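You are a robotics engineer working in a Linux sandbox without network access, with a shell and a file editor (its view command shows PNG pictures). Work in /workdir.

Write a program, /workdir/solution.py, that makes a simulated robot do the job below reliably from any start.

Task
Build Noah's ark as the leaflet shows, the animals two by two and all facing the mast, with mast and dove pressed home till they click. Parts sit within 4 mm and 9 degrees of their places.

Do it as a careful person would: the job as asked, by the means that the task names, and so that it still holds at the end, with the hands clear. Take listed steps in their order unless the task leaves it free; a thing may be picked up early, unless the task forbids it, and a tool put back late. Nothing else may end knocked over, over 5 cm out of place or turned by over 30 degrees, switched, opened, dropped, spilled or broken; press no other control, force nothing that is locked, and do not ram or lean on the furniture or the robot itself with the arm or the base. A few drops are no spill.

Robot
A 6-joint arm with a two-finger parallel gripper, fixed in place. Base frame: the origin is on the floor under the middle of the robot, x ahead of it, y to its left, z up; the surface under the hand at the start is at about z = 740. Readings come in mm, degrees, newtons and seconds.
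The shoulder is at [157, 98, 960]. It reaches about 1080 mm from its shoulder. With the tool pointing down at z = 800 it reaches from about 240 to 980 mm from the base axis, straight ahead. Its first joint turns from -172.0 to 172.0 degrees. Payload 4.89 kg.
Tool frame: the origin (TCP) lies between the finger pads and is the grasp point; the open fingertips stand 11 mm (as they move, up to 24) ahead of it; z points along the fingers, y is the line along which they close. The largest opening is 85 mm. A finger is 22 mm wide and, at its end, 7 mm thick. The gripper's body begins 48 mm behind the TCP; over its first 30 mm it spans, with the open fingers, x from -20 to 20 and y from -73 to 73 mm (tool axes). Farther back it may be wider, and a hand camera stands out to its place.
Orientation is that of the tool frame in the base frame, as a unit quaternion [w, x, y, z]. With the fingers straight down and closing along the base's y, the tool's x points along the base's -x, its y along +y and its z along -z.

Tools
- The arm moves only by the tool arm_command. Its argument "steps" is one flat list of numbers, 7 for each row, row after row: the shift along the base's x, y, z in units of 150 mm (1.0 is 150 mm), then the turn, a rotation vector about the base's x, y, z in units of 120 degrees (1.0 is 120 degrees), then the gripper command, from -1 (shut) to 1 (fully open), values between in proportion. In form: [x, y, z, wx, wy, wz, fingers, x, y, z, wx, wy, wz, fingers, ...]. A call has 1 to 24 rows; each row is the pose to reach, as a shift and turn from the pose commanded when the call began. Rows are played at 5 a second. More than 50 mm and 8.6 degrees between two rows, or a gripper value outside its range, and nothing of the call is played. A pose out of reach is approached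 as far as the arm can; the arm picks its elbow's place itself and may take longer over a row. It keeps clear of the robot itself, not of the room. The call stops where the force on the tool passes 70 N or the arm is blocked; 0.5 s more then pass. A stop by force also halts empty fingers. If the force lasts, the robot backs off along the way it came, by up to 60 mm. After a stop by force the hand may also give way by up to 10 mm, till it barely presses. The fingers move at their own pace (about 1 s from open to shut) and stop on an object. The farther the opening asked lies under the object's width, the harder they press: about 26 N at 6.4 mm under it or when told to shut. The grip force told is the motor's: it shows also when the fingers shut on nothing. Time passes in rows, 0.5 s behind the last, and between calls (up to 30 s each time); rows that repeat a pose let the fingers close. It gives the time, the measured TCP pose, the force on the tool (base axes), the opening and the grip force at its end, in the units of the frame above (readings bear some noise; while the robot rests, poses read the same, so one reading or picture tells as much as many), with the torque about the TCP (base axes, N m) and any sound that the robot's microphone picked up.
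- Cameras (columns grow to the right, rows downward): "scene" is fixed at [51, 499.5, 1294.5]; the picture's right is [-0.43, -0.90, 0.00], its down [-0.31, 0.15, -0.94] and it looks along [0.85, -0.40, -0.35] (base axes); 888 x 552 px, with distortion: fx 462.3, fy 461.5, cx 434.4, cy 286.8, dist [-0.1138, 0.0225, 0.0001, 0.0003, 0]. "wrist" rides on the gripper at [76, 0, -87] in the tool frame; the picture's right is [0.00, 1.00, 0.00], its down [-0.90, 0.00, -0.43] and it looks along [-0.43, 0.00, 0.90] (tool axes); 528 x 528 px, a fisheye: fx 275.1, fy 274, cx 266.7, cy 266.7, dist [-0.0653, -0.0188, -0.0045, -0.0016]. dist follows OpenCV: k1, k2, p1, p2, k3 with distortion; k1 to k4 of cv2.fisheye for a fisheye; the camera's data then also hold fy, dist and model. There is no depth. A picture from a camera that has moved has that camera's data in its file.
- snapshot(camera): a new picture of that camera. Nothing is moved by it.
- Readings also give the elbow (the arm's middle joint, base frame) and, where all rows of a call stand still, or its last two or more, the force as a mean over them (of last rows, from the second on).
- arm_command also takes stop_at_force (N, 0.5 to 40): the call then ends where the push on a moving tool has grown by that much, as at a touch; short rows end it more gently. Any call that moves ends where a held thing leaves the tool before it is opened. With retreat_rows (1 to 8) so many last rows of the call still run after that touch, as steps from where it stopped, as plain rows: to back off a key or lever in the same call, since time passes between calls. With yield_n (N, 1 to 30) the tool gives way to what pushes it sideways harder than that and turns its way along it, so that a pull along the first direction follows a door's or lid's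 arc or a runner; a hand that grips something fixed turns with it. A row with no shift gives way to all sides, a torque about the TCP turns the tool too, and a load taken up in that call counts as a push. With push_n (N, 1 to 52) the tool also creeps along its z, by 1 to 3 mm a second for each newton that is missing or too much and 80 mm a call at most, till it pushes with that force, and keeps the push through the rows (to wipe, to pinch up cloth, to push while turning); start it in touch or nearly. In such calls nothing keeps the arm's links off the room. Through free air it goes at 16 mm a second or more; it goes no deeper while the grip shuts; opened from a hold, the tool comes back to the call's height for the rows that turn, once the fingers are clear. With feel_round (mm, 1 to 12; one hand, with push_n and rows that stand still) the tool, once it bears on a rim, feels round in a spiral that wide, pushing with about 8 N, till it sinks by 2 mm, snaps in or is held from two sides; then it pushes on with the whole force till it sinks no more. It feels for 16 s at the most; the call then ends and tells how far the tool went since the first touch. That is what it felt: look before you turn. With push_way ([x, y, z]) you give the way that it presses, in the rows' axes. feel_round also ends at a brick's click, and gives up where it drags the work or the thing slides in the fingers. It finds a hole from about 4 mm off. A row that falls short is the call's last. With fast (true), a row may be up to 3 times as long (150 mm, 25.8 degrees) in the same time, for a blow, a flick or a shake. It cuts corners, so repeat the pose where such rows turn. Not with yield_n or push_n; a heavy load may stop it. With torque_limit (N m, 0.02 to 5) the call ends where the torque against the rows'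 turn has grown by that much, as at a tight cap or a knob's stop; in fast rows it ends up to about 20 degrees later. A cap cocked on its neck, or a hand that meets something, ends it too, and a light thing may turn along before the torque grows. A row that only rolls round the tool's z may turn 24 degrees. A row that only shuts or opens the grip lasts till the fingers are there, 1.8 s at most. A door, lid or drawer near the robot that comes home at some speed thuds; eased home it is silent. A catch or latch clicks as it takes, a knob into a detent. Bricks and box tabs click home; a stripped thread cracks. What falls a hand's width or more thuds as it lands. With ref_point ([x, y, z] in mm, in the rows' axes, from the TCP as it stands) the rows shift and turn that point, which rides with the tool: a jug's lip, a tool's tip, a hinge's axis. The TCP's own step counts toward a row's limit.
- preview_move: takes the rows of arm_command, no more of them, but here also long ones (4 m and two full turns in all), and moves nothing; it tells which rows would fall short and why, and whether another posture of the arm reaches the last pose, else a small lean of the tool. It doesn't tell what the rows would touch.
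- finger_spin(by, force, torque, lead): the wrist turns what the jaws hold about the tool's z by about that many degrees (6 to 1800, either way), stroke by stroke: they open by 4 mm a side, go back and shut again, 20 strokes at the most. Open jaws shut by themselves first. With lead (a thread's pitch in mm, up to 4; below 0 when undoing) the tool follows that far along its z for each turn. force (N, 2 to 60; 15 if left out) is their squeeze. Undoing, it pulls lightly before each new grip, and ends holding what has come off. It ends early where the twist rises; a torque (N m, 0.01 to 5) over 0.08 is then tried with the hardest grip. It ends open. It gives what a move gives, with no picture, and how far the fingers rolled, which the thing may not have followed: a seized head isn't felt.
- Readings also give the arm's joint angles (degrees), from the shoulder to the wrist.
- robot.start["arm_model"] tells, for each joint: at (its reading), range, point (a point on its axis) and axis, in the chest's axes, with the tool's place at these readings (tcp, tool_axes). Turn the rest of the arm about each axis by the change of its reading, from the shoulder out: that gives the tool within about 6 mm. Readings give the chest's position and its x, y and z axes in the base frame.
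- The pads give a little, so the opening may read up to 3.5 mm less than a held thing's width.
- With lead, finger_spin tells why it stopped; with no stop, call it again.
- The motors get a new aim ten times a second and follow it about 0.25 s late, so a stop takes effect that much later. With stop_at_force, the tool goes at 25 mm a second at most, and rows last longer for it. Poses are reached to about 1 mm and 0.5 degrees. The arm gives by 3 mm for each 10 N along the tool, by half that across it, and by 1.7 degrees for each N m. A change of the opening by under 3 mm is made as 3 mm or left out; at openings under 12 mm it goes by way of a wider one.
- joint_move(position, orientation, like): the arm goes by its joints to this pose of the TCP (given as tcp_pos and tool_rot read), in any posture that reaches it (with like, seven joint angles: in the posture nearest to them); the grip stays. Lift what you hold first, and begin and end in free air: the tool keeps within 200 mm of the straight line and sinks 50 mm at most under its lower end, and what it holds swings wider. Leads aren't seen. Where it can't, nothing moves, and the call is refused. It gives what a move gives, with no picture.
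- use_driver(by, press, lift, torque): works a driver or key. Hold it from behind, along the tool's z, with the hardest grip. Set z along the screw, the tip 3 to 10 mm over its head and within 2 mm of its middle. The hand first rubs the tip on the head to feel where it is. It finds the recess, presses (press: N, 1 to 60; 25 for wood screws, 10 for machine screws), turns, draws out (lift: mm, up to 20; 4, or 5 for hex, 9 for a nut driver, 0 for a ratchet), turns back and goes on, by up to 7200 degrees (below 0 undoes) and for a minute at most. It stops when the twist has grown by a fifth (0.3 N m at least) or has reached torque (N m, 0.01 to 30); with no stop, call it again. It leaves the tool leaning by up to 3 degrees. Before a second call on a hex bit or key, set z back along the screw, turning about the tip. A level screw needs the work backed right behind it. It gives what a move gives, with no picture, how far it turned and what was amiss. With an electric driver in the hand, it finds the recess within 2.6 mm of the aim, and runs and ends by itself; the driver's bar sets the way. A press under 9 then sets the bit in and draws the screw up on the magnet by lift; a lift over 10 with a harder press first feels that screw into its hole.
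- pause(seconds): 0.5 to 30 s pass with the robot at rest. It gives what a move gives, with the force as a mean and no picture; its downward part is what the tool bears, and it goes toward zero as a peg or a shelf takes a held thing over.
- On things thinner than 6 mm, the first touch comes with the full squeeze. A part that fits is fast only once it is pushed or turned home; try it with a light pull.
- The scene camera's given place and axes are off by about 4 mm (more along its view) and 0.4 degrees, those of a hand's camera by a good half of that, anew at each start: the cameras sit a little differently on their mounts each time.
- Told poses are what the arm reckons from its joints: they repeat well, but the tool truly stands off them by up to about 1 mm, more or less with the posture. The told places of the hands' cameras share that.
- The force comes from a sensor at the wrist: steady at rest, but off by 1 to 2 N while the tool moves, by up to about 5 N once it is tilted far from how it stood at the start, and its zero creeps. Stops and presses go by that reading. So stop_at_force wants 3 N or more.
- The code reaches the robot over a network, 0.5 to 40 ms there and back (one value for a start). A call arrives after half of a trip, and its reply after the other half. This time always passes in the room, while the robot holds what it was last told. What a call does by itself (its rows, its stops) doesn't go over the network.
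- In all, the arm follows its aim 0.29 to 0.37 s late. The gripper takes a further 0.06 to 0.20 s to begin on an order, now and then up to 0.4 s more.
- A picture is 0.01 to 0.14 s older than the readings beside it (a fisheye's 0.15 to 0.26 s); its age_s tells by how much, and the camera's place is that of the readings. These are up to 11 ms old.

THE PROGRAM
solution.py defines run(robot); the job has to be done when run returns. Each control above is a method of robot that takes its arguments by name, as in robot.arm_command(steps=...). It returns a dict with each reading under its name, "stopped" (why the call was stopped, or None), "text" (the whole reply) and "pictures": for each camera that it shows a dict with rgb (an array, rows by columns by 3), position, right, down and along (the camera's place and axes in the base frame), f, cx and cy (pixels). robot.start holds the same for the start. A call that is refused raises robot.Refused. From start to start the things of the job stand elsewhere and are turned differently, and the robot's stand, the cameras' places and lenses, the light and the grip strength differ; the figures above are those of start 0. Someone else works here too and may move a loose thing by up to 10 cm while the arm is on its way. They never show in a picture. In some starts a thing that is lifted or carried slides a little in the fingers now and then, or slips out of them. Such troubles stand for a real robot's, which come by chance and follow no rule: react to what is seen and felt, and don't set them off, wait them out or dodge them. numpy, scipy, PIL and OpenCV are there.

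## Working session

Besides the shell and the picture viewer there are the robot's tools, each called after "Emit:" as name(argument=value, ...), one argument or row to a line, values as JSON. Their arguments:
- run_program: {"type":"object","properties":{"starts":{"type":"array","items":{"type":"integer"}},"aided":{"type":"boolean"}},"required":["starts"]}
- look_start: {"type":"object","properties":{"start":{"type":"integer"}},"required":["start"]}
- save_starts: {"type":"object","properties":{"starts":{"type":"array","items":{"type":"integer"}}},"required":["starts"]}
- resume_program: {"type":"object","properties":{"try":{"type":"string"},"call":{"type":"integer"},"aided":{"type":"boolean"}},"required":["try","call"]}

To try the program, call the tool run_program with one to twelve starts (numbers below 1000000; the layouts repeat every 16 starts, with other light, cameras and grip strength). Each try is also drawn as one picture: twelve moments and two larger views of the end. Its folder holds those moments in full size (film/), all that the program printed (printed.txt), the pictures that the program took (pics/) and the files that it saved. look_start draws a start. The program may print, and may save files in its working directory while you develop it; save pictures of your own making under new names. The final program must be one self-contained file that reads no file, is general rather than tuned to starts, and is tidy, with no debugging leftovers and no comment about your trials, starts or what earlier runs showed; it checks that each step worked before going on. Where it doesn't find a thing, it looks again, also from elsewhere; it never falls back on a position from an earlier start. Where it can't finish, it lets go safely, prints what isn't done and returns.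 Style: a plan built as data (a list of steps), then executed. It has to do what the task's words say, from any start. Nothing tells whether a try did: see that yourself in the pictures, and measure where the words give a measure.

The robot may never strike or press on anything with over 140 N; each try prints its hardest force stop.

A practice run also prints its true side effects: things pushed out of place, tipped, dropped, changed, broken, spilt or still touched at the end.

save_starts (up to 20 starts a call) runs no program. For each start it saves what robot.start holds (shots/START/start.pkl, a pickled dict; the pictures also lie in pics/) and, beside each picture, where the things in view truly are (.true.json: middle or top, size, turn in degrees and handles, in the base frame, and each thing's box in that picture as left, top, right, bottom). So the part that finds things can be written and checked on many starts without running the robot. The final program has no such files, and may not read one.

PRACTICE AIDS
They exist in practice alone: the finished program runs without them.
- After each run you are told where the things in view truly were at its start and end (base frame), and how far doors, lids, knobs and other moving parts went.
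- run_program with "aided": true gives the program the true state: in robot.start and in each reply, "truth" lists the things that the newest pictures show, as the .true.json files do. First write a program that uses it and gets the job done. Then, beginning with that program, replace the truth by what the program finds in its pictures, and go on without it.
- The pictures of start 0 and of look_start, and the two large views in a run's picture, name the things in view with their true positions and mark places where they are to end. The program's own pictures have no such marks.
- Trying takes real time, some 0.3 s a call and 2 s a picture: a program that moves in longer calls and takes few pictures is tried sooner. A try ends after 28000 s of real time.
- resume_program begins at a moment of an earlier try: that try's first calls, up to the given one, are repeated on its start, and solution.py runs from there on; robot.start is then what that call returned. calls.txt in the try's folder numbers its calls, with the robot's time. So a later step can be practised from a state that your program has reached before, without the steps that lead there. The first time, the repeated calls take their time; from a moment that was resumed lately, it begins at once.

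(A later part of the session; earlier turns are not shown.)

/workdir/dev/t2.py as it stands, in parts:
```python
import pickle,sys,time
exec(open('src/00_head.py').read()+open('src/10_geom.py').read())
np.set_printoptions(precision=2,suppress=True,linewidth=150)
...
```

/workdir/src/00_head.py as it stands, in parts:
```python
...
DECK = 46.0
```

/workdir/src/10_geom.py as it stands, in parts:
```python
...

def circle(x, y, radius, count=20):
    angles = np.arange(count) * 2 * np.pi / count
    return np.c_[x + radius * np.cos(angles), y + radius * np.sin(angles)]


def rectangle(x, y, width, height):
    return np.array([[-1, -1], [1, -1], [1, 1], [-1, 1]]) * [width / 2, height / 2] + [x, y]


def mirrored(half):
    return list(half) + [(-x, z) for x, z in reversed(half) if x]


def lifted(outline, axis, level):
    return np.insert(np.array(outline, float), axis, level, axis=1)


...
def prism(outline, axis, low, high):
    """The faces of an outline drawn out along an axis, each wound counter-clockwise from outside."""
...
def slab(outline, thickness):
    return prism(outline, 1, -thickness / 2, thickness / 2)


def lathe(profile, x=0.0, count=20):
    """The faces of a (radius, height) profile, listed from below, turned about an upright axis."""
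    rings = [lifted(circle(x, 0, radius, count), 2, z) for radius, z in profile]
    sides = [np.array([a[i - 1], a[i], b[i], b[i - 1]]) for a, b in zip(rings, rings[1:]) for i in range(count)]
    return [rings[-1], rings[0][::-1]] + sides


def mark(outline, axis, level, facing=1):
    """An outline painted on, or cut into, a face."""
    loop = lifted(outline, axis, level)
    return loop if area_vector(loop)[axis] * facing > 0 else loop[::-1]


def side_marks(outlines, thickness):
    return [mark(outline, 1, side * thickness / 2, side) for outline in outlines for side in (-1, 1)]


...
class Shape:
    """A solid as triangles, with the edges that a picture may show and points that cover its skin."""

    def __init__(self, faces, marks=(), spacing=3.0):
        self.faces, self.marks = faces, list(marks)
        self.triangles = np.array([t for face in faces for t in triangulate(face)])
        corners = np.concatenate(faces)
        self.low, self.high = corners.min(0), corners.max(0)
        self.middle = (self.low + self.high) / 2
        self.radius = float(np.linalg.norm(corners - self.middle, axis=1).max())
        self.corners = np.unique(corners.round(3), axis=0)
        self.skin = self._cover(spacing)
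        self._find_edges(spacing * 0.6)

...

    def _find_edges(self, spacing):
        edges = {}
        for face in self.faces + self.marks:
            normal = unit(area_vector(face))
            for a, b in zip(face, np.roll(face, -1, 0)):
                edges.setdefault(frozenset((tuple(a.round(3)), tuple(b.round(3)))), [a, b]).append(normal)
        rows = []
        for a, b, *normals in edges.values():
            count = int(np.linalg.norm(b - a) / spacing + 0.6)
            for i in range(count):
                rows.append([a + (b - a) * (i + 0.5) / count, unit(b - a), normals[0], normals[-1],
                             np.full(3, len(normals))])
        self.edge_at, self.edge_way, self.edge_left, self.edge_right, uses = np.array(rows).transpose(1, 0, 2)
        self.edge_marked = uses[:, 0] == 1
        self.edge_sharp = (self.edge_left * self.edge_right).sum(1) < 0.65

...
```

Emit:
run_program(
  starts=[1,4,6,9,13,15],
  aided=true,
)

```text
start 1: the program ran to its end; ended at 108 s after 87 calls; force stops 0; side effects: none; picture: runs/005_start1/film.png
truly, at the start (base frame, mm): ark hull middle [767.0, 189.0, 763.0], turned -41.0 degrees; cabin gable middle [421.0, 387.0, 782.0], turned -42.0 degrees; cabin wall middle [458.0, 428.0, 764.0], turned -42.0 degrees; cabin gable middle [495.0, 468.0, 782.0], turned -42.0 degrees; cabin wall middle [532.0, 509.0, 764.0], turned -42.0 degrees; cabin roof middle [1090.0, -67.0, 766.0], turned -55.0 degrees; wooden sheep middle [562.0, 152.0, 760.0], turned 94.0 degrees; wooden giraffe middle [708.0, 422.0, 782.0], turned 172.0 degrees; wooden lion middle [681.0, 79.0, 764.0], turned 20.0 degrees; wooden elephant middle [619.0, 15.0, 764.0], turned -28.0 degrees; wooden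 lion middle [789.0, -66.0, 764.0], turned -106.0 degrees; wooden elephant middle [497.0, 280.0, 764.0], turned -84.0 degrees; wooden sheep middle [616.0, 84.0, 760.0], turned -123.0 degrees; wooden giraffe middle [536.0, 82.0, 782.0], turned 104.0 degrees; blue peg doll middle [721.0, -85.0, 767.0], turned -43.0 degrees; purple peg doll middle [841.0, -129.0, 767.0], turned 12.0 degrees
truly, at the end (base frame, mm): ark hull middle [767.0, 189.0, 763.0], turned -41.0 degrees; cabin gable middle [421.0, 387.0, 782.0], turned -42.0 degrees; cabin wall middle [458.0, 428.0, 764.0], turned -42.0 degrees; cabin gable middle [495.0, 468.0, 782.0], turned -42.0 degrees; cabin wall middle [532.0, 509.0, 764.0], turned -42.0 degrees; cabin roof middle [1090.0, -67.0, 766.0], turned -55.0 degrees; wooden sheep middle [562.0, 152.0, 760.0], turned 94.0 degrees; wooden giraffe middle [708.0, 422.0, 782.0], turned 172.0 degrees; wooden lion middle [681.0, 79.0, 764.0], turned 20.0 degrees; wooden elephant middle [619.0, 15.0, 764.0], turned -28.0 degrees; wooden lion middle [789.0, -66.0, 764.0], turned -106.0 degrees; wooden elephant middle [497.0, 280.0, 764.0], turned -84.0 degrees; wooden sheep middle [616.0, 84.0, 760.0], turned -123.0 degrees; wooden giraffe middle [536.0, 83.0, 782.0], turned 104.0 degrees; blue peg doll middle [721.0, -85.0, 767.0], turned -43.0 degrees; purple peg doll middle [841.0, -129.0, 767.0], turned 12.0 degrees
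dict_keys(['stopped', 'text', 'taken', 'truth', 'pictures']) dict_keys(['stopped', 'text', 't', 'tcp_pos', 'tool_rot', 'wrist_force', 'mean force', 'ft_torque', 'finger_gap', 'gripper_force', 'joint angles', 'elbow', 'chest position', 'chest axes', 'truth', 'pictures'])
skip [579.28050769 130.14018786 900.        ]
sheep a 14.0 32.0 ([-0.1, 0.1, 23.6], 0) | sheep b 14.0 31.7 ([0.2, 0.4, 23.1], 0) | 
giraffe a 14.0 31.7 ([-0.4, -0.4, 8.3], 0) | giraffe b 14.0 31.9 ([-0.7, 0.2, 8.1], 0) | 
lion a 14.0 31.6 ([0.3, 0.2, 19.9], 0) | lion b 14.0 32.5 ([-0.3, 0.2, 20.4], 0) |

start 4: the program ran to its end; ended at 119 s after 88 calls; force stops 0; side effects: none; picture: runs/005_start4/film.png
truly, at the start (base frame, mm): ark hull middle [639.0, 350.0, 763.0], turned -45.0 degrees; cabin gable middle [205.0, 480.0, 782.0], turned -59.0 degrees; cabin wall middle [252.0, 509.0, 764.0], turned -59.0 degrees; cabin gable middle [299.0, 538.0, 782.0], turned -59.0 degrees; cabin wall middle [346.0, 566.0, 764.0], turned -59.0 degrees; cabin roof middle [950.0, 50.0, 766.0], turned -113.0 degrees; wooden sheep middle [469.0, 244.0, 760.0], turned -57.0 degrees; wooden giraffe middle [548.0, 612.0, 782.0], turned -43.0 degrees; wooden lion middle [675.0, 96.0, 764.0], turned -6.0 degrees; wooden elephant middle [391.0, 330.0, 764.0], turned 34.0 degrees; wooden lion middle [446.0, 194.0, 764.0], turned -134.0 degrees; wooden elephant middle [572.0, 257.0, 764.0], turned -60.0 degrees; wooden sheep middle [741.0, -66.0, 760.0], turned 99.0 degrees; wooden giraffe middle [644.0, 159.0, 782.0], turned -67.0 degrees; blue peg doll middle [727.0, -129.0, 767.0], turned -87.0 degrees; purple peg doll middle [783.0, 107.0, 767.0], turned 25.0 degrees
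truly, at the end (base frame, mm): ark hull middle [639.0, 350.0, 763.0], turned -45.0 degrees; cabin gable middle [205.0, 480.0, 782.0], turned -59.0 degrees; cabin wall middle [252.0, 509.0, 764.0], turned -59.0 degrees; cabin gable middle [299.0, 538.0, 782.0], turned -59.0 degrees; cabin wall middle [346.0, 566.0, 764.0], turned -59.0 degrees; cabin roof middle [950.0, 50.0, 766.0], turned -113.0 degrees; wooden sheep middle [469.0, 244.0, 760.0], turned -57.0 degrees; wooden giraffe middle [548.0, 612.0, 782.0], turned -43.0 degrees; wooden lion middle [675.0, 96.0, 764.0], turned -6.0 degrees; wooden elephant middle [392.0, 330.0, 764.0], turned 34.0 degrees; wooden lion middle [446.0, 194.0, 764.0], turned -134.0 degrees; wooden elephant middle [572.0, 256.0, 764.0], turned -60.0 degrees; wooden sheep middle [741.0, -66.0, 760.0], turned 99.0 degrees; wooden giraffe middle [644.0, 159.0, 782.0], turned -67.0 degrees; blue peg doll middle [727.0, -129.0, 767.0], turned -87.0 degrees; purple peg doll middle [783.0, 107.0, 767.0], turned 25.0 degrees
dict_keys(['stopped', 'text', 'taken', 'truth', 'pictures']) dict_keys(['stopped', 'text', 't', 'tcp_pos', 'tool_rot', 'wrist_force', 'mean force', 'ft_torque', 'finger_gap', 'gripper_force', 'joint angles', 'elbow', 'chest position', 'chest axes', 'truth', 'pictures'])
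elephant a 14.1 30.5 ([0.2, -0.2, 20.1], 0) | elephant b 14.1 31.0 ([-0.1, 0.4, 24.6], 1) | 
STOP stopped in row 3: the force on the tool changed by as much as was asked; the commanded pose now lies on the row's line, as far along as the tool got [391.9, 329.9, 789.5]
elephant a 14.1 30.3 ([-0.2, -0.2, 20.2], 0) | elephant b 14.1 30.8 ([-0.0, 0.5, 19.8], 0) | 
lion a 14.1 31.1 ([0.2, -0.3, 20.0], 0) | lion b 14.1 30.7 ([0.8, 0.3, 19.9], 0) |

start 6: the program ran to its end; ended at 118 s after 88 calls; force stops 0; side effects: none; picture: runs/005_start6/film.png
truly, at the start (base frame, mm): ark hull middle [714.0, 467.0, 763.0], turned -45.0 degrees; cabin gable middle [338.0, 627.0, 782.0], turned -46.0 degrees; cabin wall middle [377.0, 665.0, 764.0], turned -46.0 degrees; cabin gable middle [417.0, 703.0, 782.0], turned -46.0 degrees; cabin wall middle [457.0, 741.0, 764.0], turned -46.0 degrees; cabin roof middle [1051.0, 141.0, 766.0], turned 156.0 degrees; wooden sheep middle [690.0, 659.0, 760.0], turned 76.0 degrees; wooden giraffe middle [499.0, 490.0, 782.0], turned 155.0 degrees; wooden lion middle [689.0, 202.0, 764.0], turned -39.0 degrees; wooden elephant middle [593.0, 333.0, 764.0], turned -49.0 degrees; wooden lion middle [613.0, 388.0, 764.0], turned 79.0 degrees; wooden elephant middle [933.0, 277.0, 764.0], turned -95.0 degrees; wooden sheep middle [651.0, 294.0, 760.0], turned 25.0 degrees; wooden giraffe middle [718.0, 254.0, 782.0], turned 173.0 degrees; blue peg doll middle [770.0, 132.0, 767.0], turned -54.0 degrees; purple peg doll middle [890.0, 208.0, 767.0], turned 130.0 degrees
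truly, at the end (base frame, mm): ark hull middle [714.0, 467.0, 763.0], turned -45.0 degrees; cabin gable middle [338.0, 627.0, 782.0], turned -46.0 degrees; cabin wall middle [377.0, 665.0, 764.0], turned -46.0 degrees; cabin gable middle [417.0, 703.0, 782.0], turned -46.0 degrees; cabin wall middle [457.0, 741.0, 764.0], turned -46.0 degrees; cabin roof middle [1051.0, 141.0, 766.0], turned 156.0 degrees; wooden sheep middle [690.0, 659.0, 760.0], turned 76.0 degrees; wooden giraffe middle [499.0, 490.0, 782.0], turned 155.0 degrees; wooden lion middle [689.0, 202.0, 764.0], turned -39.0 degrees; wooden elephant middle [593.0, 333.0, 764.0], turned -49.0 degrees; wooden lion middle [613.0, 388.0, 764.0], turned 79.0 degrees; wooden elephant middle [933.0, 277.0, 764.0], turned -95.0 degrees; wooden sheep middle [651.0, 294.0, 760.0], turned 25.0 degrees; wooden giraffe middle [717.0, 254.0, 782.0], turned 172.0 degrees; blue peg doll middle [770.0, 132.0, 767.0], turned -54.0 degrees; purple peg doll middle [890.0, 208.0, 767.0], turned 130.0 degrees
dict_keys(['stopped', 'text', 'taken', 'truth', 'pictures']) dict_keys(['stopped', 'text', 't', 'tcp_pos', 'tool_rot', 'wrist_force', 'mean force', 'ft_torque', 'finger_gap', 'gripper_force', 'joint angles', 'elbow', 'chest position', 'chest axes', 'truth', 'pictures'])
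giraffe a 13.9 33.1 ([0.5, -0.4, 8.0], 0) | giraffe b 13.9 32.4 ([-0.2, -0.3, 12.5], 1) | 
STOP stopped in row 3: the force on the tool changed by as much as was asked; the commanded pose now lies on the row's line, as far along as the tool got [499.4, 490.5, 795.0]
sheep a 13.9 33.0 ([0.8, 0.4, 23.6], 0) | sheep b 13.9 33.1 ([0.6, 0.4, 26.7], 0) | 
STOP stopped in row 4: the force on the tool changed by as much as was asked; the commanded pose now lies on the row's line, as far along as the tool got [651.2, 293.3, 786.6]
lion a 13.9 32.4 ([-0.0, 0.1, 19.6], 0) | lion b 13.9 32.8 ([-0.5, -0.6, 22.8], 1) | 
STOP stopped in row 4: the force on the tool changed by as much as was asked; the commanded pose now lies on the row's line, as far along as the tool got [689.0, 202.2, 786.4]

start 9: the program ran to its end; ended at 124 s after 88 calls; force stops 0; side effects: none; picture: runs/005_start9/film.png
truly, at the start (base frame, mm): ark hull middle [843.0, 63.0, 763.0], turned -87.0 degrees; cabin gable middle [687.0, 392.0, 782.0], turned -87.0 degrees; cabin wall middle [742.0, 395.0, 764.0], turned -87.0 degrees; cabin gable middle [797.0, 398.0, 782.0], turned -87.0 degrees; cabin wall middle [852.0, 402.0, 764.0], turned -87.0 degrees; cabin roof middle [856.0, -243.0, 766.0], turned -92.0 degrees; wooden sheep middle [697.0, 116.0, 760.0], turned -80.0 degrees; wooden giraffe middle [953.0, 229.0, 782.0], turned 82.0 degrees; wooden lion middle [615.0, -146.0, 764.0], turned -64.0 degrees; wooden elephant middle [711.0, 16.0, 764.0], turned -103.0 degrees; wooden lion middle [595.0, 264.0, 764.0], turned -103.0 degrees; wooden elephant middle [651.0, 129.0, 764.0], turned -87.0 degrees; wooden sheep middle [599.0, 90.0, 760.0], turned 172.0 degrees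; wooden giraffe middle [710.0, 189.0, 782.0], turned -107.0 degrees; blue peg doll middle [697.0, -223.0, 767.0], turned 89.0 degrees; purple peg doll middle [690.0, -60.0, 767.0], turned 29.0 degrees
truly, at the end (base frame, mm): ark hull middle [843.0, 63.0, 763.0], turned -87.0 degrees; cabin gable middle [687.0, 392.0, 782.0], turned -87.0 degrees; cabin wall middle [742.0, 395.0, 764.0], turned -87.0 degrees; cabin gable middle [797.0, 398.0, 782.0], turned -87.0 degrees; cabin wall middle [852.0, 402.0, 764.0], turned -87.0 degrees; cabin roof middle [856.0, -243.0, 766.0], turned -92.0 degrees; wooden sheep middle [697.0, 116.0, 760.0], turned -80.0 degrees; wooden giraffe middle [953.0, 229.0, 782.0], turned 82.0 degrees; wooden lion middle [615.0, -146.0, 764.0], turned -64.0 degrees; wooden elephant middle [711.0, 15.0, 764.0], turned -103.0 degrees; wooden lion middle [595.0, 264.0, 764.0], turned -103.0 degrees; wooden elephant middle [651.0, 129.0, 764.0], turned -87.0 degrees; wooden sheep middle [599.0, 90.0, 760.0], turned 172.0 degrees; wooden giraffe middle [710.0, 189.0, 782.0], turned -107.0 degrees; blue peg doll middle [697.0, -223.0, 767.0], turned 89.0 degrees; purple peg doll middle [690.0, -60.0, 767.0], turned 29.0 degrees
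dict_keys(['stopped', 'text', 'taken', 'truth', 'pictures']) dict_keys(['stopped', 'text', 't', 'tcp_pos', 'tool_rot', 'wrist_force', 'mean force', 'ft_torque', 'finger_gap', 'gripper_force', 'joint angles', 'elbow', 'chest position', 'chest axes', 'truth', 'pictures'])
lion a 14.1 31.0 ([-1.1, 0.2, 20.2], 0) | lion b 14.1 31.1 ([-0.9, 0.5, 20.2], 0) | 
lion a 14.1 31.1 ([0.4, -0.4, 19.6], 0) | lion b 14.1 30.7 ([-0.4, 0.1, 19.6], 0) | 
elephant a 14.1 30.6 ([0.1, 0.4, 20.3], 0) | elephant b 14.1 30.9 ([0.9, 0.1, 20.0], 0) |

start 13: the program ran to its end; ended at 122 s after 88 calls; force stops 0; side effects: none; picture: runs/005_start13/film.png
truly, at the start (base frame, mm): ark hull middle [792.0, 399.0, 763.0], turned -46.0 degrees; cabin gable middle [386.0, 537.0, 782.0], turned -47.0 degrees; cabin wall middle [426.0, 574.0, 764.0], turned -47.0 degrees; cabin gable middle [466.0, 612.0, 782.0], turned -47.0 degrees; cabin wall middle [506.0, 649.0, 764.0], turned -47.0 degrees; cabin roof middle [1102.0, 58.0, 766.0], turned 5.0 degrees; wooden sheep middle [566.0, 267.0, 760.0], turned -54.0 degrees; wooden giraffe middle [626.0, 332.0, 782.0], turned -108.0 degrees; wooden lion middle [757.0, 258.0, 764.0], turned -60.0 degrees; wooden elephant middle [707.0, 141.0, 764.0], turned 137.0 degrees; wooden lion middle [651.0, 216.0, 764.0], turned 98.0 degrees; wooden elephant middle [687.0, 268.0, 764.0], turned 34.0 degrees; wooden sheep middle [591.0, 445.0, 760.0], turned 113.0 degrees; wooden giraffe middle [815.0, 82.0, 782.0], turned -24.0 degrees; blue peg doll middle [959.0, 184.0, 767.0], turned -171.0 degrees; purple peg doll middle [914.0, 103.0, 767.0], turned 0.0 degrees
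truly, at the end (base frame, mm): ark hull middle [792.0, 399.0, 763.0], turned -46.0 degrees; cabin gable middle [386.0, 537.0, 782.0], turned -47.0 degrees; cabin wall middle [426.0, 574.0, 764.0], turned -47.0 degrees; cabin gable middle [466.0, 612.0, 782.0], turned -47.0 degrees; cabin wall middle [506.0, 649.0, 764.0], turned -47.0 degrees; cabin roof middle [1102.0, 58.0, 766.0], turned 5.0 degrees; wooden sheep middle [566.0, 267.0, 760.0], turned -54.0 degrees; wooden giraffe middle [626.0, 332.0, 782.0], turned -108.0 degrees; wooden lion middle [757.0, 258.0, 764.0], turned -60.0 degrees; wooden elephant middle [707.0, 142.0, 764.0], turned 137.0 degrees; wooden lion middle [651.0, 216.0, 764.0], turned 98.0 degrees; wooden elephant middle [687.0, 268.0, 764.0], turned 34.0 degrees; wooden sheep middle [591.0, 445.0, 760.0], turned 113.0 degrees; wooden giraffe middle [815.0, 82.0, 782.0], turned -24.0 degrees; blue peg doll middle [959.0, 184.0, 767.0], turned -171.0 degrees; purple peg doll middle [914.0, 103.0, 767.0], turned 0.0 degrees
dict_keys(['stopped', 'text', 'taken', 'truth', 'pictures']) dict_keys(['stopped', 'text', 't', 'tcp_pos', 'tool_rot', 'wrist_force', 'mean force', 'ft_torque', 'finger_gap', 'gripper_force', 'joint angles', 'elbow', 'chest position', 'chest axes', 'truth', 'pictures'])
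sheep a 14.0 33.1 ([0.3, -0.1, 23.6], 0) | sheep b 14.0 32.7 ([0.1, 0.4, 23.5], 0) | 
giraffe a 14.0 32.7 ([0.3, 0.1, 8.0], 0) | giraffe b 14.0 33.0 ([-0.2, 0.6, 7.2], 0) | 
elephant a 14.0 32.7 ([0.2, -0.3, 19.9], 0) | elephant b 14.0 32.9 ([0.1, -0.0, 20.0], 1) |

start 15: the program ran to its end; ended at 127 s after 88 calls; force stops 0; side effects: none; picture: runs/005_start15/film.png
truly, at the start (base frame, mm): ark hull middle [665.0, 361.0, 763.0], turned -46.0 degrees; cabin gable middle [293.0, 458.0, 782.0], turned -29.0 degrees; cabin wall middle [320.0, 506.0, 764.0], turned -29.0 degrees; cabin gable middle [347.0, 554.0, 782.0], turned -29.0 degrees; cabin wall middle [373.0, 602.0, 764.0], turned -29.0 degrees; cabin roof middle [974.0, 100.0, 766.0], turned -8.0 degrees; wooden sheep middle [422.0, 436.0, 760.0], turned -96.0 degrees; wooden giraffe middle [665.0, 536.0, 782.0], turned 53.0 degrees; wooden lion middle [521.0, 220.0, 764.0], turned 172.0 degrees; wooden elephant middle [561.0, 244.0, 764.0], turned 145.0 degrees; wooden lion middle [677.0, 167.0, 764.0], turned -126.0 degrees; wooden elephant middle [751.0, -54.0, 764.0], turned 111.0 degrees; wooden sheep middle [651.0, 99.0, 760.0], turned 35.0 degrees; wooden giraffe middle [852.0, 150.0, 782.0], turned -57.0 degrees; blue peg doll middle [802.0, 121.0, 767.0], turned -66.0 degrees; purple peg doll middle [776.0, 63.0, 767.0], turned 102.0 degrees
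truly, at the end (base frame, mm): ark hull middle [665.0, 361.0, 763.0], turned -46.0 degrees; cabin gable middle [293.0, 458.0, 782.0], turned -29.0 degrees; cabin wall middle [320.0, 506.0, 764.0], turned -29.0 degrees; cabin gable middle [347.0, 554.0, 782.0], turned -29.0 degrees; cabin wall middle [373.0, 602.0, 764.0], turned -29.0 degrees; cabin roof middle [974.0, 100.0, 766.0], turned -8.0 degrees; wooden sheep middle [422.0, 437.0, 760.0], turned -96.0 degrees; wooden giraffe middle [665.0, 536.0, 782.0], turned 53.0 degrees; wooden lion middle [521.0, 220.0, 764.0], turned 172.0 degrees; wooden elephant middle [561.0, 244.0, 764.0], turned 145.0 degrees; wooden lion middle [677.0, 167.0, 764.0], turned -126.0 degrees; wooden elephant middle [751.0, -54.0, 764.0], turned 111.0 degrees; wooden sheep middle [651.0, 99.0, 760.0], turned 35.0 degrees; wooden giraffe middle [852.0, 150.0, 782.0], turned -57.0 degrees; blue peg doll middle [802.0, 121.0, 767.0], turned -66.0 degrees; purple peg doll middle [776.0, 63.0, 767.0], turned 102.0 degrees
dict_keys(['stopped', 'text', 'taken', 'truth', 'pictures']) dict_keys(['stopped', 'text', 't', 'tcp_pos', 'tool_rot', 'wrist_force', 'mean force', 'ft_torque', 'finger_gap', 'gripper_force', 'joint angles', 'elbow', 'chest position', 'chest axes', 'truth', 'pictures'])
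sheep a 13.9 28.9 ([-0.3, 0.3, 24.2], 0) | sheep b 13.9 29.2 ([-0.9, -0.2, 24.5], 0) | 
STOP stopped in row 3: the force on the tool changed by as much as was asked; the commanded pose now lies on the row's line, as far along as the tool got [422.2, 436.2, 784.2]
elephant a 13.9 28.5 ([-0.4, -0.3, 19.9], 0) | elephant b 13.9 29.3 ([-0.1, 0.3, 19.9], 0) | 
lion a 13.9 29.1 ([0.3, 0.1, 19.9], 0) | lion b 13.9 29.2 ([1.0, 0.1, 20.6], 0) |
```

```bash
cd /workdir; python3 - <<'EOF'
s=open('src/10_geom.py').read()
s=s.replace('''def circle(x, y, radius, count=20):
    angles = np.arange(count) * 2 * np.pi / count
    return np.c_[x + radius * np.cos(angles), y + radius * np.sin(angles)]
''','''def oval(x, y, half_width, half_height=None, count=24):
    angles = np.arange(count) * 2 * np.pi / count
    return np.c_[x + half_width * np.cos(angles), y + (half_height or half_width) * np.sin(angles)]


def stroke(start, end, radius):
    return cv2.convexHull(np.float32(np.r_[oval(*start, radius), oval(*end, radius)]))[:, 0]
''').replace('''def lathe(profile, x=0.0, count=20):''','''def lathe(profile, count=20):''').replace("circle(x, 0, radius, count)","oval(0, 0, radius, count=count)")
s=s.replace('''def lifted(''','''def merged(*outlines):
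    """The outline round overlapping outlines; a hole in it is joined to it by a slit."""
    scale, origin = 16, np.array([30, 5])
    image = np.zeros((100 * scale, 60 * scale), np.uint8)
    for outline in outlines:
        cv2.fillPoly(image, [np.int32(((outline + origin) * scale).round())], 1)
    contours = sorted(cv2.findContours(image, cv2.RETR_LIST, cv2.CHAIN_APPROX_NONE)[0], key=cv2.contourArea)
    *holes, outer = (cv2.approxPolyDP(c, 0.2 * scale, True)[:, 0] / scale - origin for c in contours)
    for hole in holes[-1:]:
        gaps = np.linalg.norm(outer[:, None] - hole, axis=2)
        i, j = np.unravel_index(gaps.argmin(), gaps.shape)
        outer = np.r_[outer[:i + 1], hole[j:], hole[:j + 1], outer[i:]]
    return outer


def lifted(''')
s=s.replace('''            count = int(np.linalg.norm(b - a) / spacing + 0.6)
''','''            count = int(np.linalg.norm(b - a) / spacing + 0.6) if len(normals) < 3 else 0
''')
open('src/10_geom.py','w').write(s)
EOF
cat > src/20_parts.py <<'EOF'
# ---------------------------------------------------------------- the kit
# A part's origin is the middle of its foot; x is the way it faces and z is up. The hull's x points to the mast.

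DECK_RIM = mirrored([(232, 0), (215.4, 39.7), (192.1, 62.1), (165, 72)])
DECK_OUTLINE = DECK_RIM + [(x, -y) for x, y in reversed(DECK_RIM) if y]
RACK_SLOTS = (("gable", -110), ("wall", -55), ("gable", 0), ("wall", 55), ("rainbow", 110))
RACK_FLOOR = 5.0
STAND_FLOOR = 5.0


def hull_shape():
    holes = ([rectangle(x, 0, 7.8, 77.5) for x in (-36, 36)]
             + [rectangle(x, y, 38.2, 16.3) for x in (-141, -88, 88, 141) for y in (-27, 27)]
             + [oval(-187, y, 11.5) for y in (-21, 21)] + [oval(187, 0, 6.7, count=12)]
             + [rectangle(x, 60, 23.2, 10) for x in (-45.5, 45.5)])
    keel = prism(np.array(DECK_OUTLINE) * [0.86, 0.7], 2, 0, 37)
    return Shape(prism(DECK_OUTLINE, 2, 37, DECK) + keel, [mark(h, 2, DECK) for h in holes], 5, edges_above=45)


def rack_shape():
    widths = {"gable": 80, "wall": 104, "rainbow": 116}
    slots = [mark(rectangle(0, y, widths[name], 10 if name == "rainbow" else 8), 2, 22) for name, y in RACK_SLOTS]
    return Shape(prism(rectangle(0, 0, 135, 260), 2, 0, 22), slots, 6)


def stand_shape():
    return Shape(prism(rectangle(0, 0, 56, 56), 2, 0, 22), [mark(oval(0, 0, 7.2, count=12), 2, 22)], 4)


def leaflet_shape():
    """A leaflet on its easel, with the middle of its lower edge as the origin."""
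    return Shape(prism([(0, 0), (135, 268), (200, 0)], 0, -210, 210), spacing=10)


def easel_shape():
    """An easel seen from behind, with the middle of its foot's near edge as the origin."""
    fins = [face for x in (-130, 127) for face in prism([(5, 2), (195, 2), (88, 210)], 0, x, x + 3)]
    sheet = prism([(0, 0), (203, 0), (66, 268), (63, 267), (198, 2), (0, 2)], 0, -210, 210)
    return Shape(sheet + fins, spacing=10)


def animal(outlines, paint):
    return Shape(slab(merged(rectangle(0, 5, 36, 10), *outlines), 14), side_marks(paint, 14))


def lion_shape():
    return animal([oval(10.5, 36, 11.5), oval(-3.5, 26.5, 15, 8), stroke((-16.3, 30), (-19.5, 42), 2),
                   rectangle(6, 17, 6, 18), rectangle(-12.8, 17, 6, 18)], [oval(12, 35.3, 6.6, count=14)])


def elephant_shape():
    return animal([oval(10.5, 39, 9.2), oval(-5.2, 33, 15.8, 13.8), stroke((18, 38), (19.3, 19), 3),
                   rectangle(4.1, 17, 8.4, 20), rectangle(-12.6, 17, 8.8, 20)], [])


def sheep_shape():
    wool = [oval(x, 33.4, 5.3) for x in (5.2, -3, -11.4)]
    return animal([oval(15.7, 35.2, 5.8, 4.8), oval(-2.8, 26.8, 15.8, 9.8), *wool,
                   rectangle(5.9, 15, 5, 14), rectangle(-10.9, 15, 5, 14)], [oval(16, 35, 5.1, 4.2, 12)])


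def giraffe_shape():
    spots = [oval(x, z, 2.2, count=8) for x, z in
             ((10.8, 65), (9.6, 57), (8.2, 49), (4, 38), (-4, 42), (-3, 35), (-11, 39))]
    return animal([oval(-3, 38.2, 14.6, 8.2), stroke((7.4, 39.5), (11.9, 72.5), 3.8), oval(15.2, 74.5, 7.8, 4.6),
                   stroke((10.5, 78), (9.9, 82.7), 1.3), rectangle(6.9, 22, 5.3, 28),
                   rectangle(-12.4, 22, 5.5, 28)], spots)


def dove_shape():
    bird = merged(oval(0, 21, 11.8, 7), oval(10, 27, 4.6), np.array([(13.5, 29), (18.3, 26.4), (13.5, 25.2)]),
                  np.array([(-6.6, 24), (-9.2, 41.2), (-1.1, 40), (5.5, 25)]),
                  np.array([(-6, 24.3), (-15.9, 28.7), (-17.8, 23.2), (-8, 17.6)]))
    return Shape(slab(bird, 12) + lathe([(9.5, 0), (9.5, 16)]))


def doll_shape():
    head = [(9.5 * np.cos(a), 44.5 + 9.5 * np.sin(a)) for a in np.radians([-50, -25, 0, 22, 44, 64, 82])]
    return Shape(lathe([(10.25, 0), (10.25, 29.5), *head]))


def gable_shape():
    half = [(38, 0), (38, 43.5), (31.6, 48.6), (29.6, 44.5), (29.6, 29), (22.4, 29), (22.4, 49), (19.8, 58), (0, 73.8)]
    door = np.r_[oval(0, 33.5, 9)[:13], [(-9, 9.5), (9, 9.5)]]
    return Shape(slab(mirrored(half), 6), side_marks([door, oval(0, 55.7, 4.5, count=12)], 6))


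def wall_shape():
    half = [(50, 39), (50, 0), (41.6, 0), (39.6, 6), (39.6, 20), (32.4, 20), (32.4, 6), (30.4, 0)]
    return Shape(slab(mirrored(half), 6), side_marks([oval(x, 21.5, 4.5, count=12) for x in (-18, 0, 18)], 6))


def roof_shape():
    return Shape(prism(mirrored([(5, 53), (5, 35), (44, 4), (44, 0), (0, 33)]), 0, -54, 54))


def rainbow_shape():
    outer, inner = (np.r_[[(r, 0)], oval(0, 59, r, count=40)[:21], [(-r, 0)]] for r in (56, 35))
    return Shape(slab(np.r_[outer, inner[::-1]], 8))


def mast_shape():
    return Shape(lathe([(6, 0), (6, 82), (4, 82), (4, 123), (2.5, 126)]))


def ring_shape():
    return Shape(lathe([(15, 0), (15, 15)]), [mark(oval(0, 0, 4.7, count=14), 2, 15)])


SHAPES = {"hull": hull_shape, "rack": rack_shape, "stand": stand_shape, "leaflet": leaflet_shape,
          "easel": easel_shape, "lion": lion_shape, "elephant": elephant_shape, "sheep": sheep_shape,
          "giraffe": giraffe_shape, "dove": dove_shape, "blue doll": doll_shape, "purple doll": doll_shape,
          "gable": gable_shape, "wall": wall_shape, "roof": roof_shape, "rainbow": rainbow_shape,
          "mast": mast_shape, "ring": ring_shape}


@lru_cache(None)
def shape_of(name):
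    return SHAPES[name]()


def fingertip(gap):
    """How far the fingertips stand ahead of the TCP at an opening."""
    return np.sqrt(57.5 ** 2 - (gap / 2 - 5.7) ** 2) - 33


def hand_boxes(gap):
    """Boxes round the gripper in the tool's axes, as lowest and highest corners; the pads come first."""
    y, tip = gap / 2, fingertip(gap)
    finger = [((-11, y, tip - 38), (11, y + 8, tip)),
              ((-9, y + 8, tip - 38), (9, y + 14, tip - 3)),
              ((-19.5, y + 0.5, tip - 75), (19.5, y + 16, tip - 37.5)),
              ((-14, y + 15, tip - 62), (14, y + 32, tip - 42)),
              ((-14, y + 15, tip - 80), (14, y / 2 + 52, tip - 56))]
    fingers = [box for (a, b, c), (d, e, f) in finger for box in (((a, b, c), (d, e, f)), ((a, -e, c), (d, -b, f)))]
    half = 65 + gap / 10
    return np.array(fingers + [((-20, -half, -100), (20, half, -52)), ((-52, -40, -280), (39, 40, -76)),
                               ((40, -20, -125), (102, 20, -72))])


@lru_cache(None)
def hand_shape(gap):
    boxes = hand_boxes(gap)[:-1]
    return Shape([face for low, high in boxes
                  for face in prism(rectangle(*(low + high)[:2] / 2, *(high - low)[:2]), 2, low[2], high[2])], spacing=30)


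EOF
python3 - <<'EOF'
s=open('src/10_geom.py').read()
s=s.replace("marks=(), spacing=3.0):","marks=(), spacing=3.0, edges_above=-np.inf):").replace("self._find_edges(spacing * 0.6)","self._find_edges(spacing * 0.6, edges_above)").replace("def _find_edges(self, spacing):","def _find_edges(self, spacing, lowest):")
s=s.replace('''            count = int(np.linalg.norm(b - a) / spacing + 0.6) if len(normals) < 3 else 0
''','''            if len(normals) > 2 or min(a[2], b[2]) < lowest:
                continue
            count = int(np.linalg.norm(b - a) / spacing + 0.6)
''')
open('src/10_geom.py','w').write(s)
import pickle,cv2,numpy as np
z=[pickle.load(open(f'runs/005_start{i}/pics.pkl','rb'))['survey_2']['rgb'][::-1,::-1,::-1] for i in (1,4,6,9,13,15)]
cv2.imwrite('v/a.jpg',np.vstack([np.hstack(z[:3]),np.hstack(z[3:])]))
EOF
```

```text
(no output)
```

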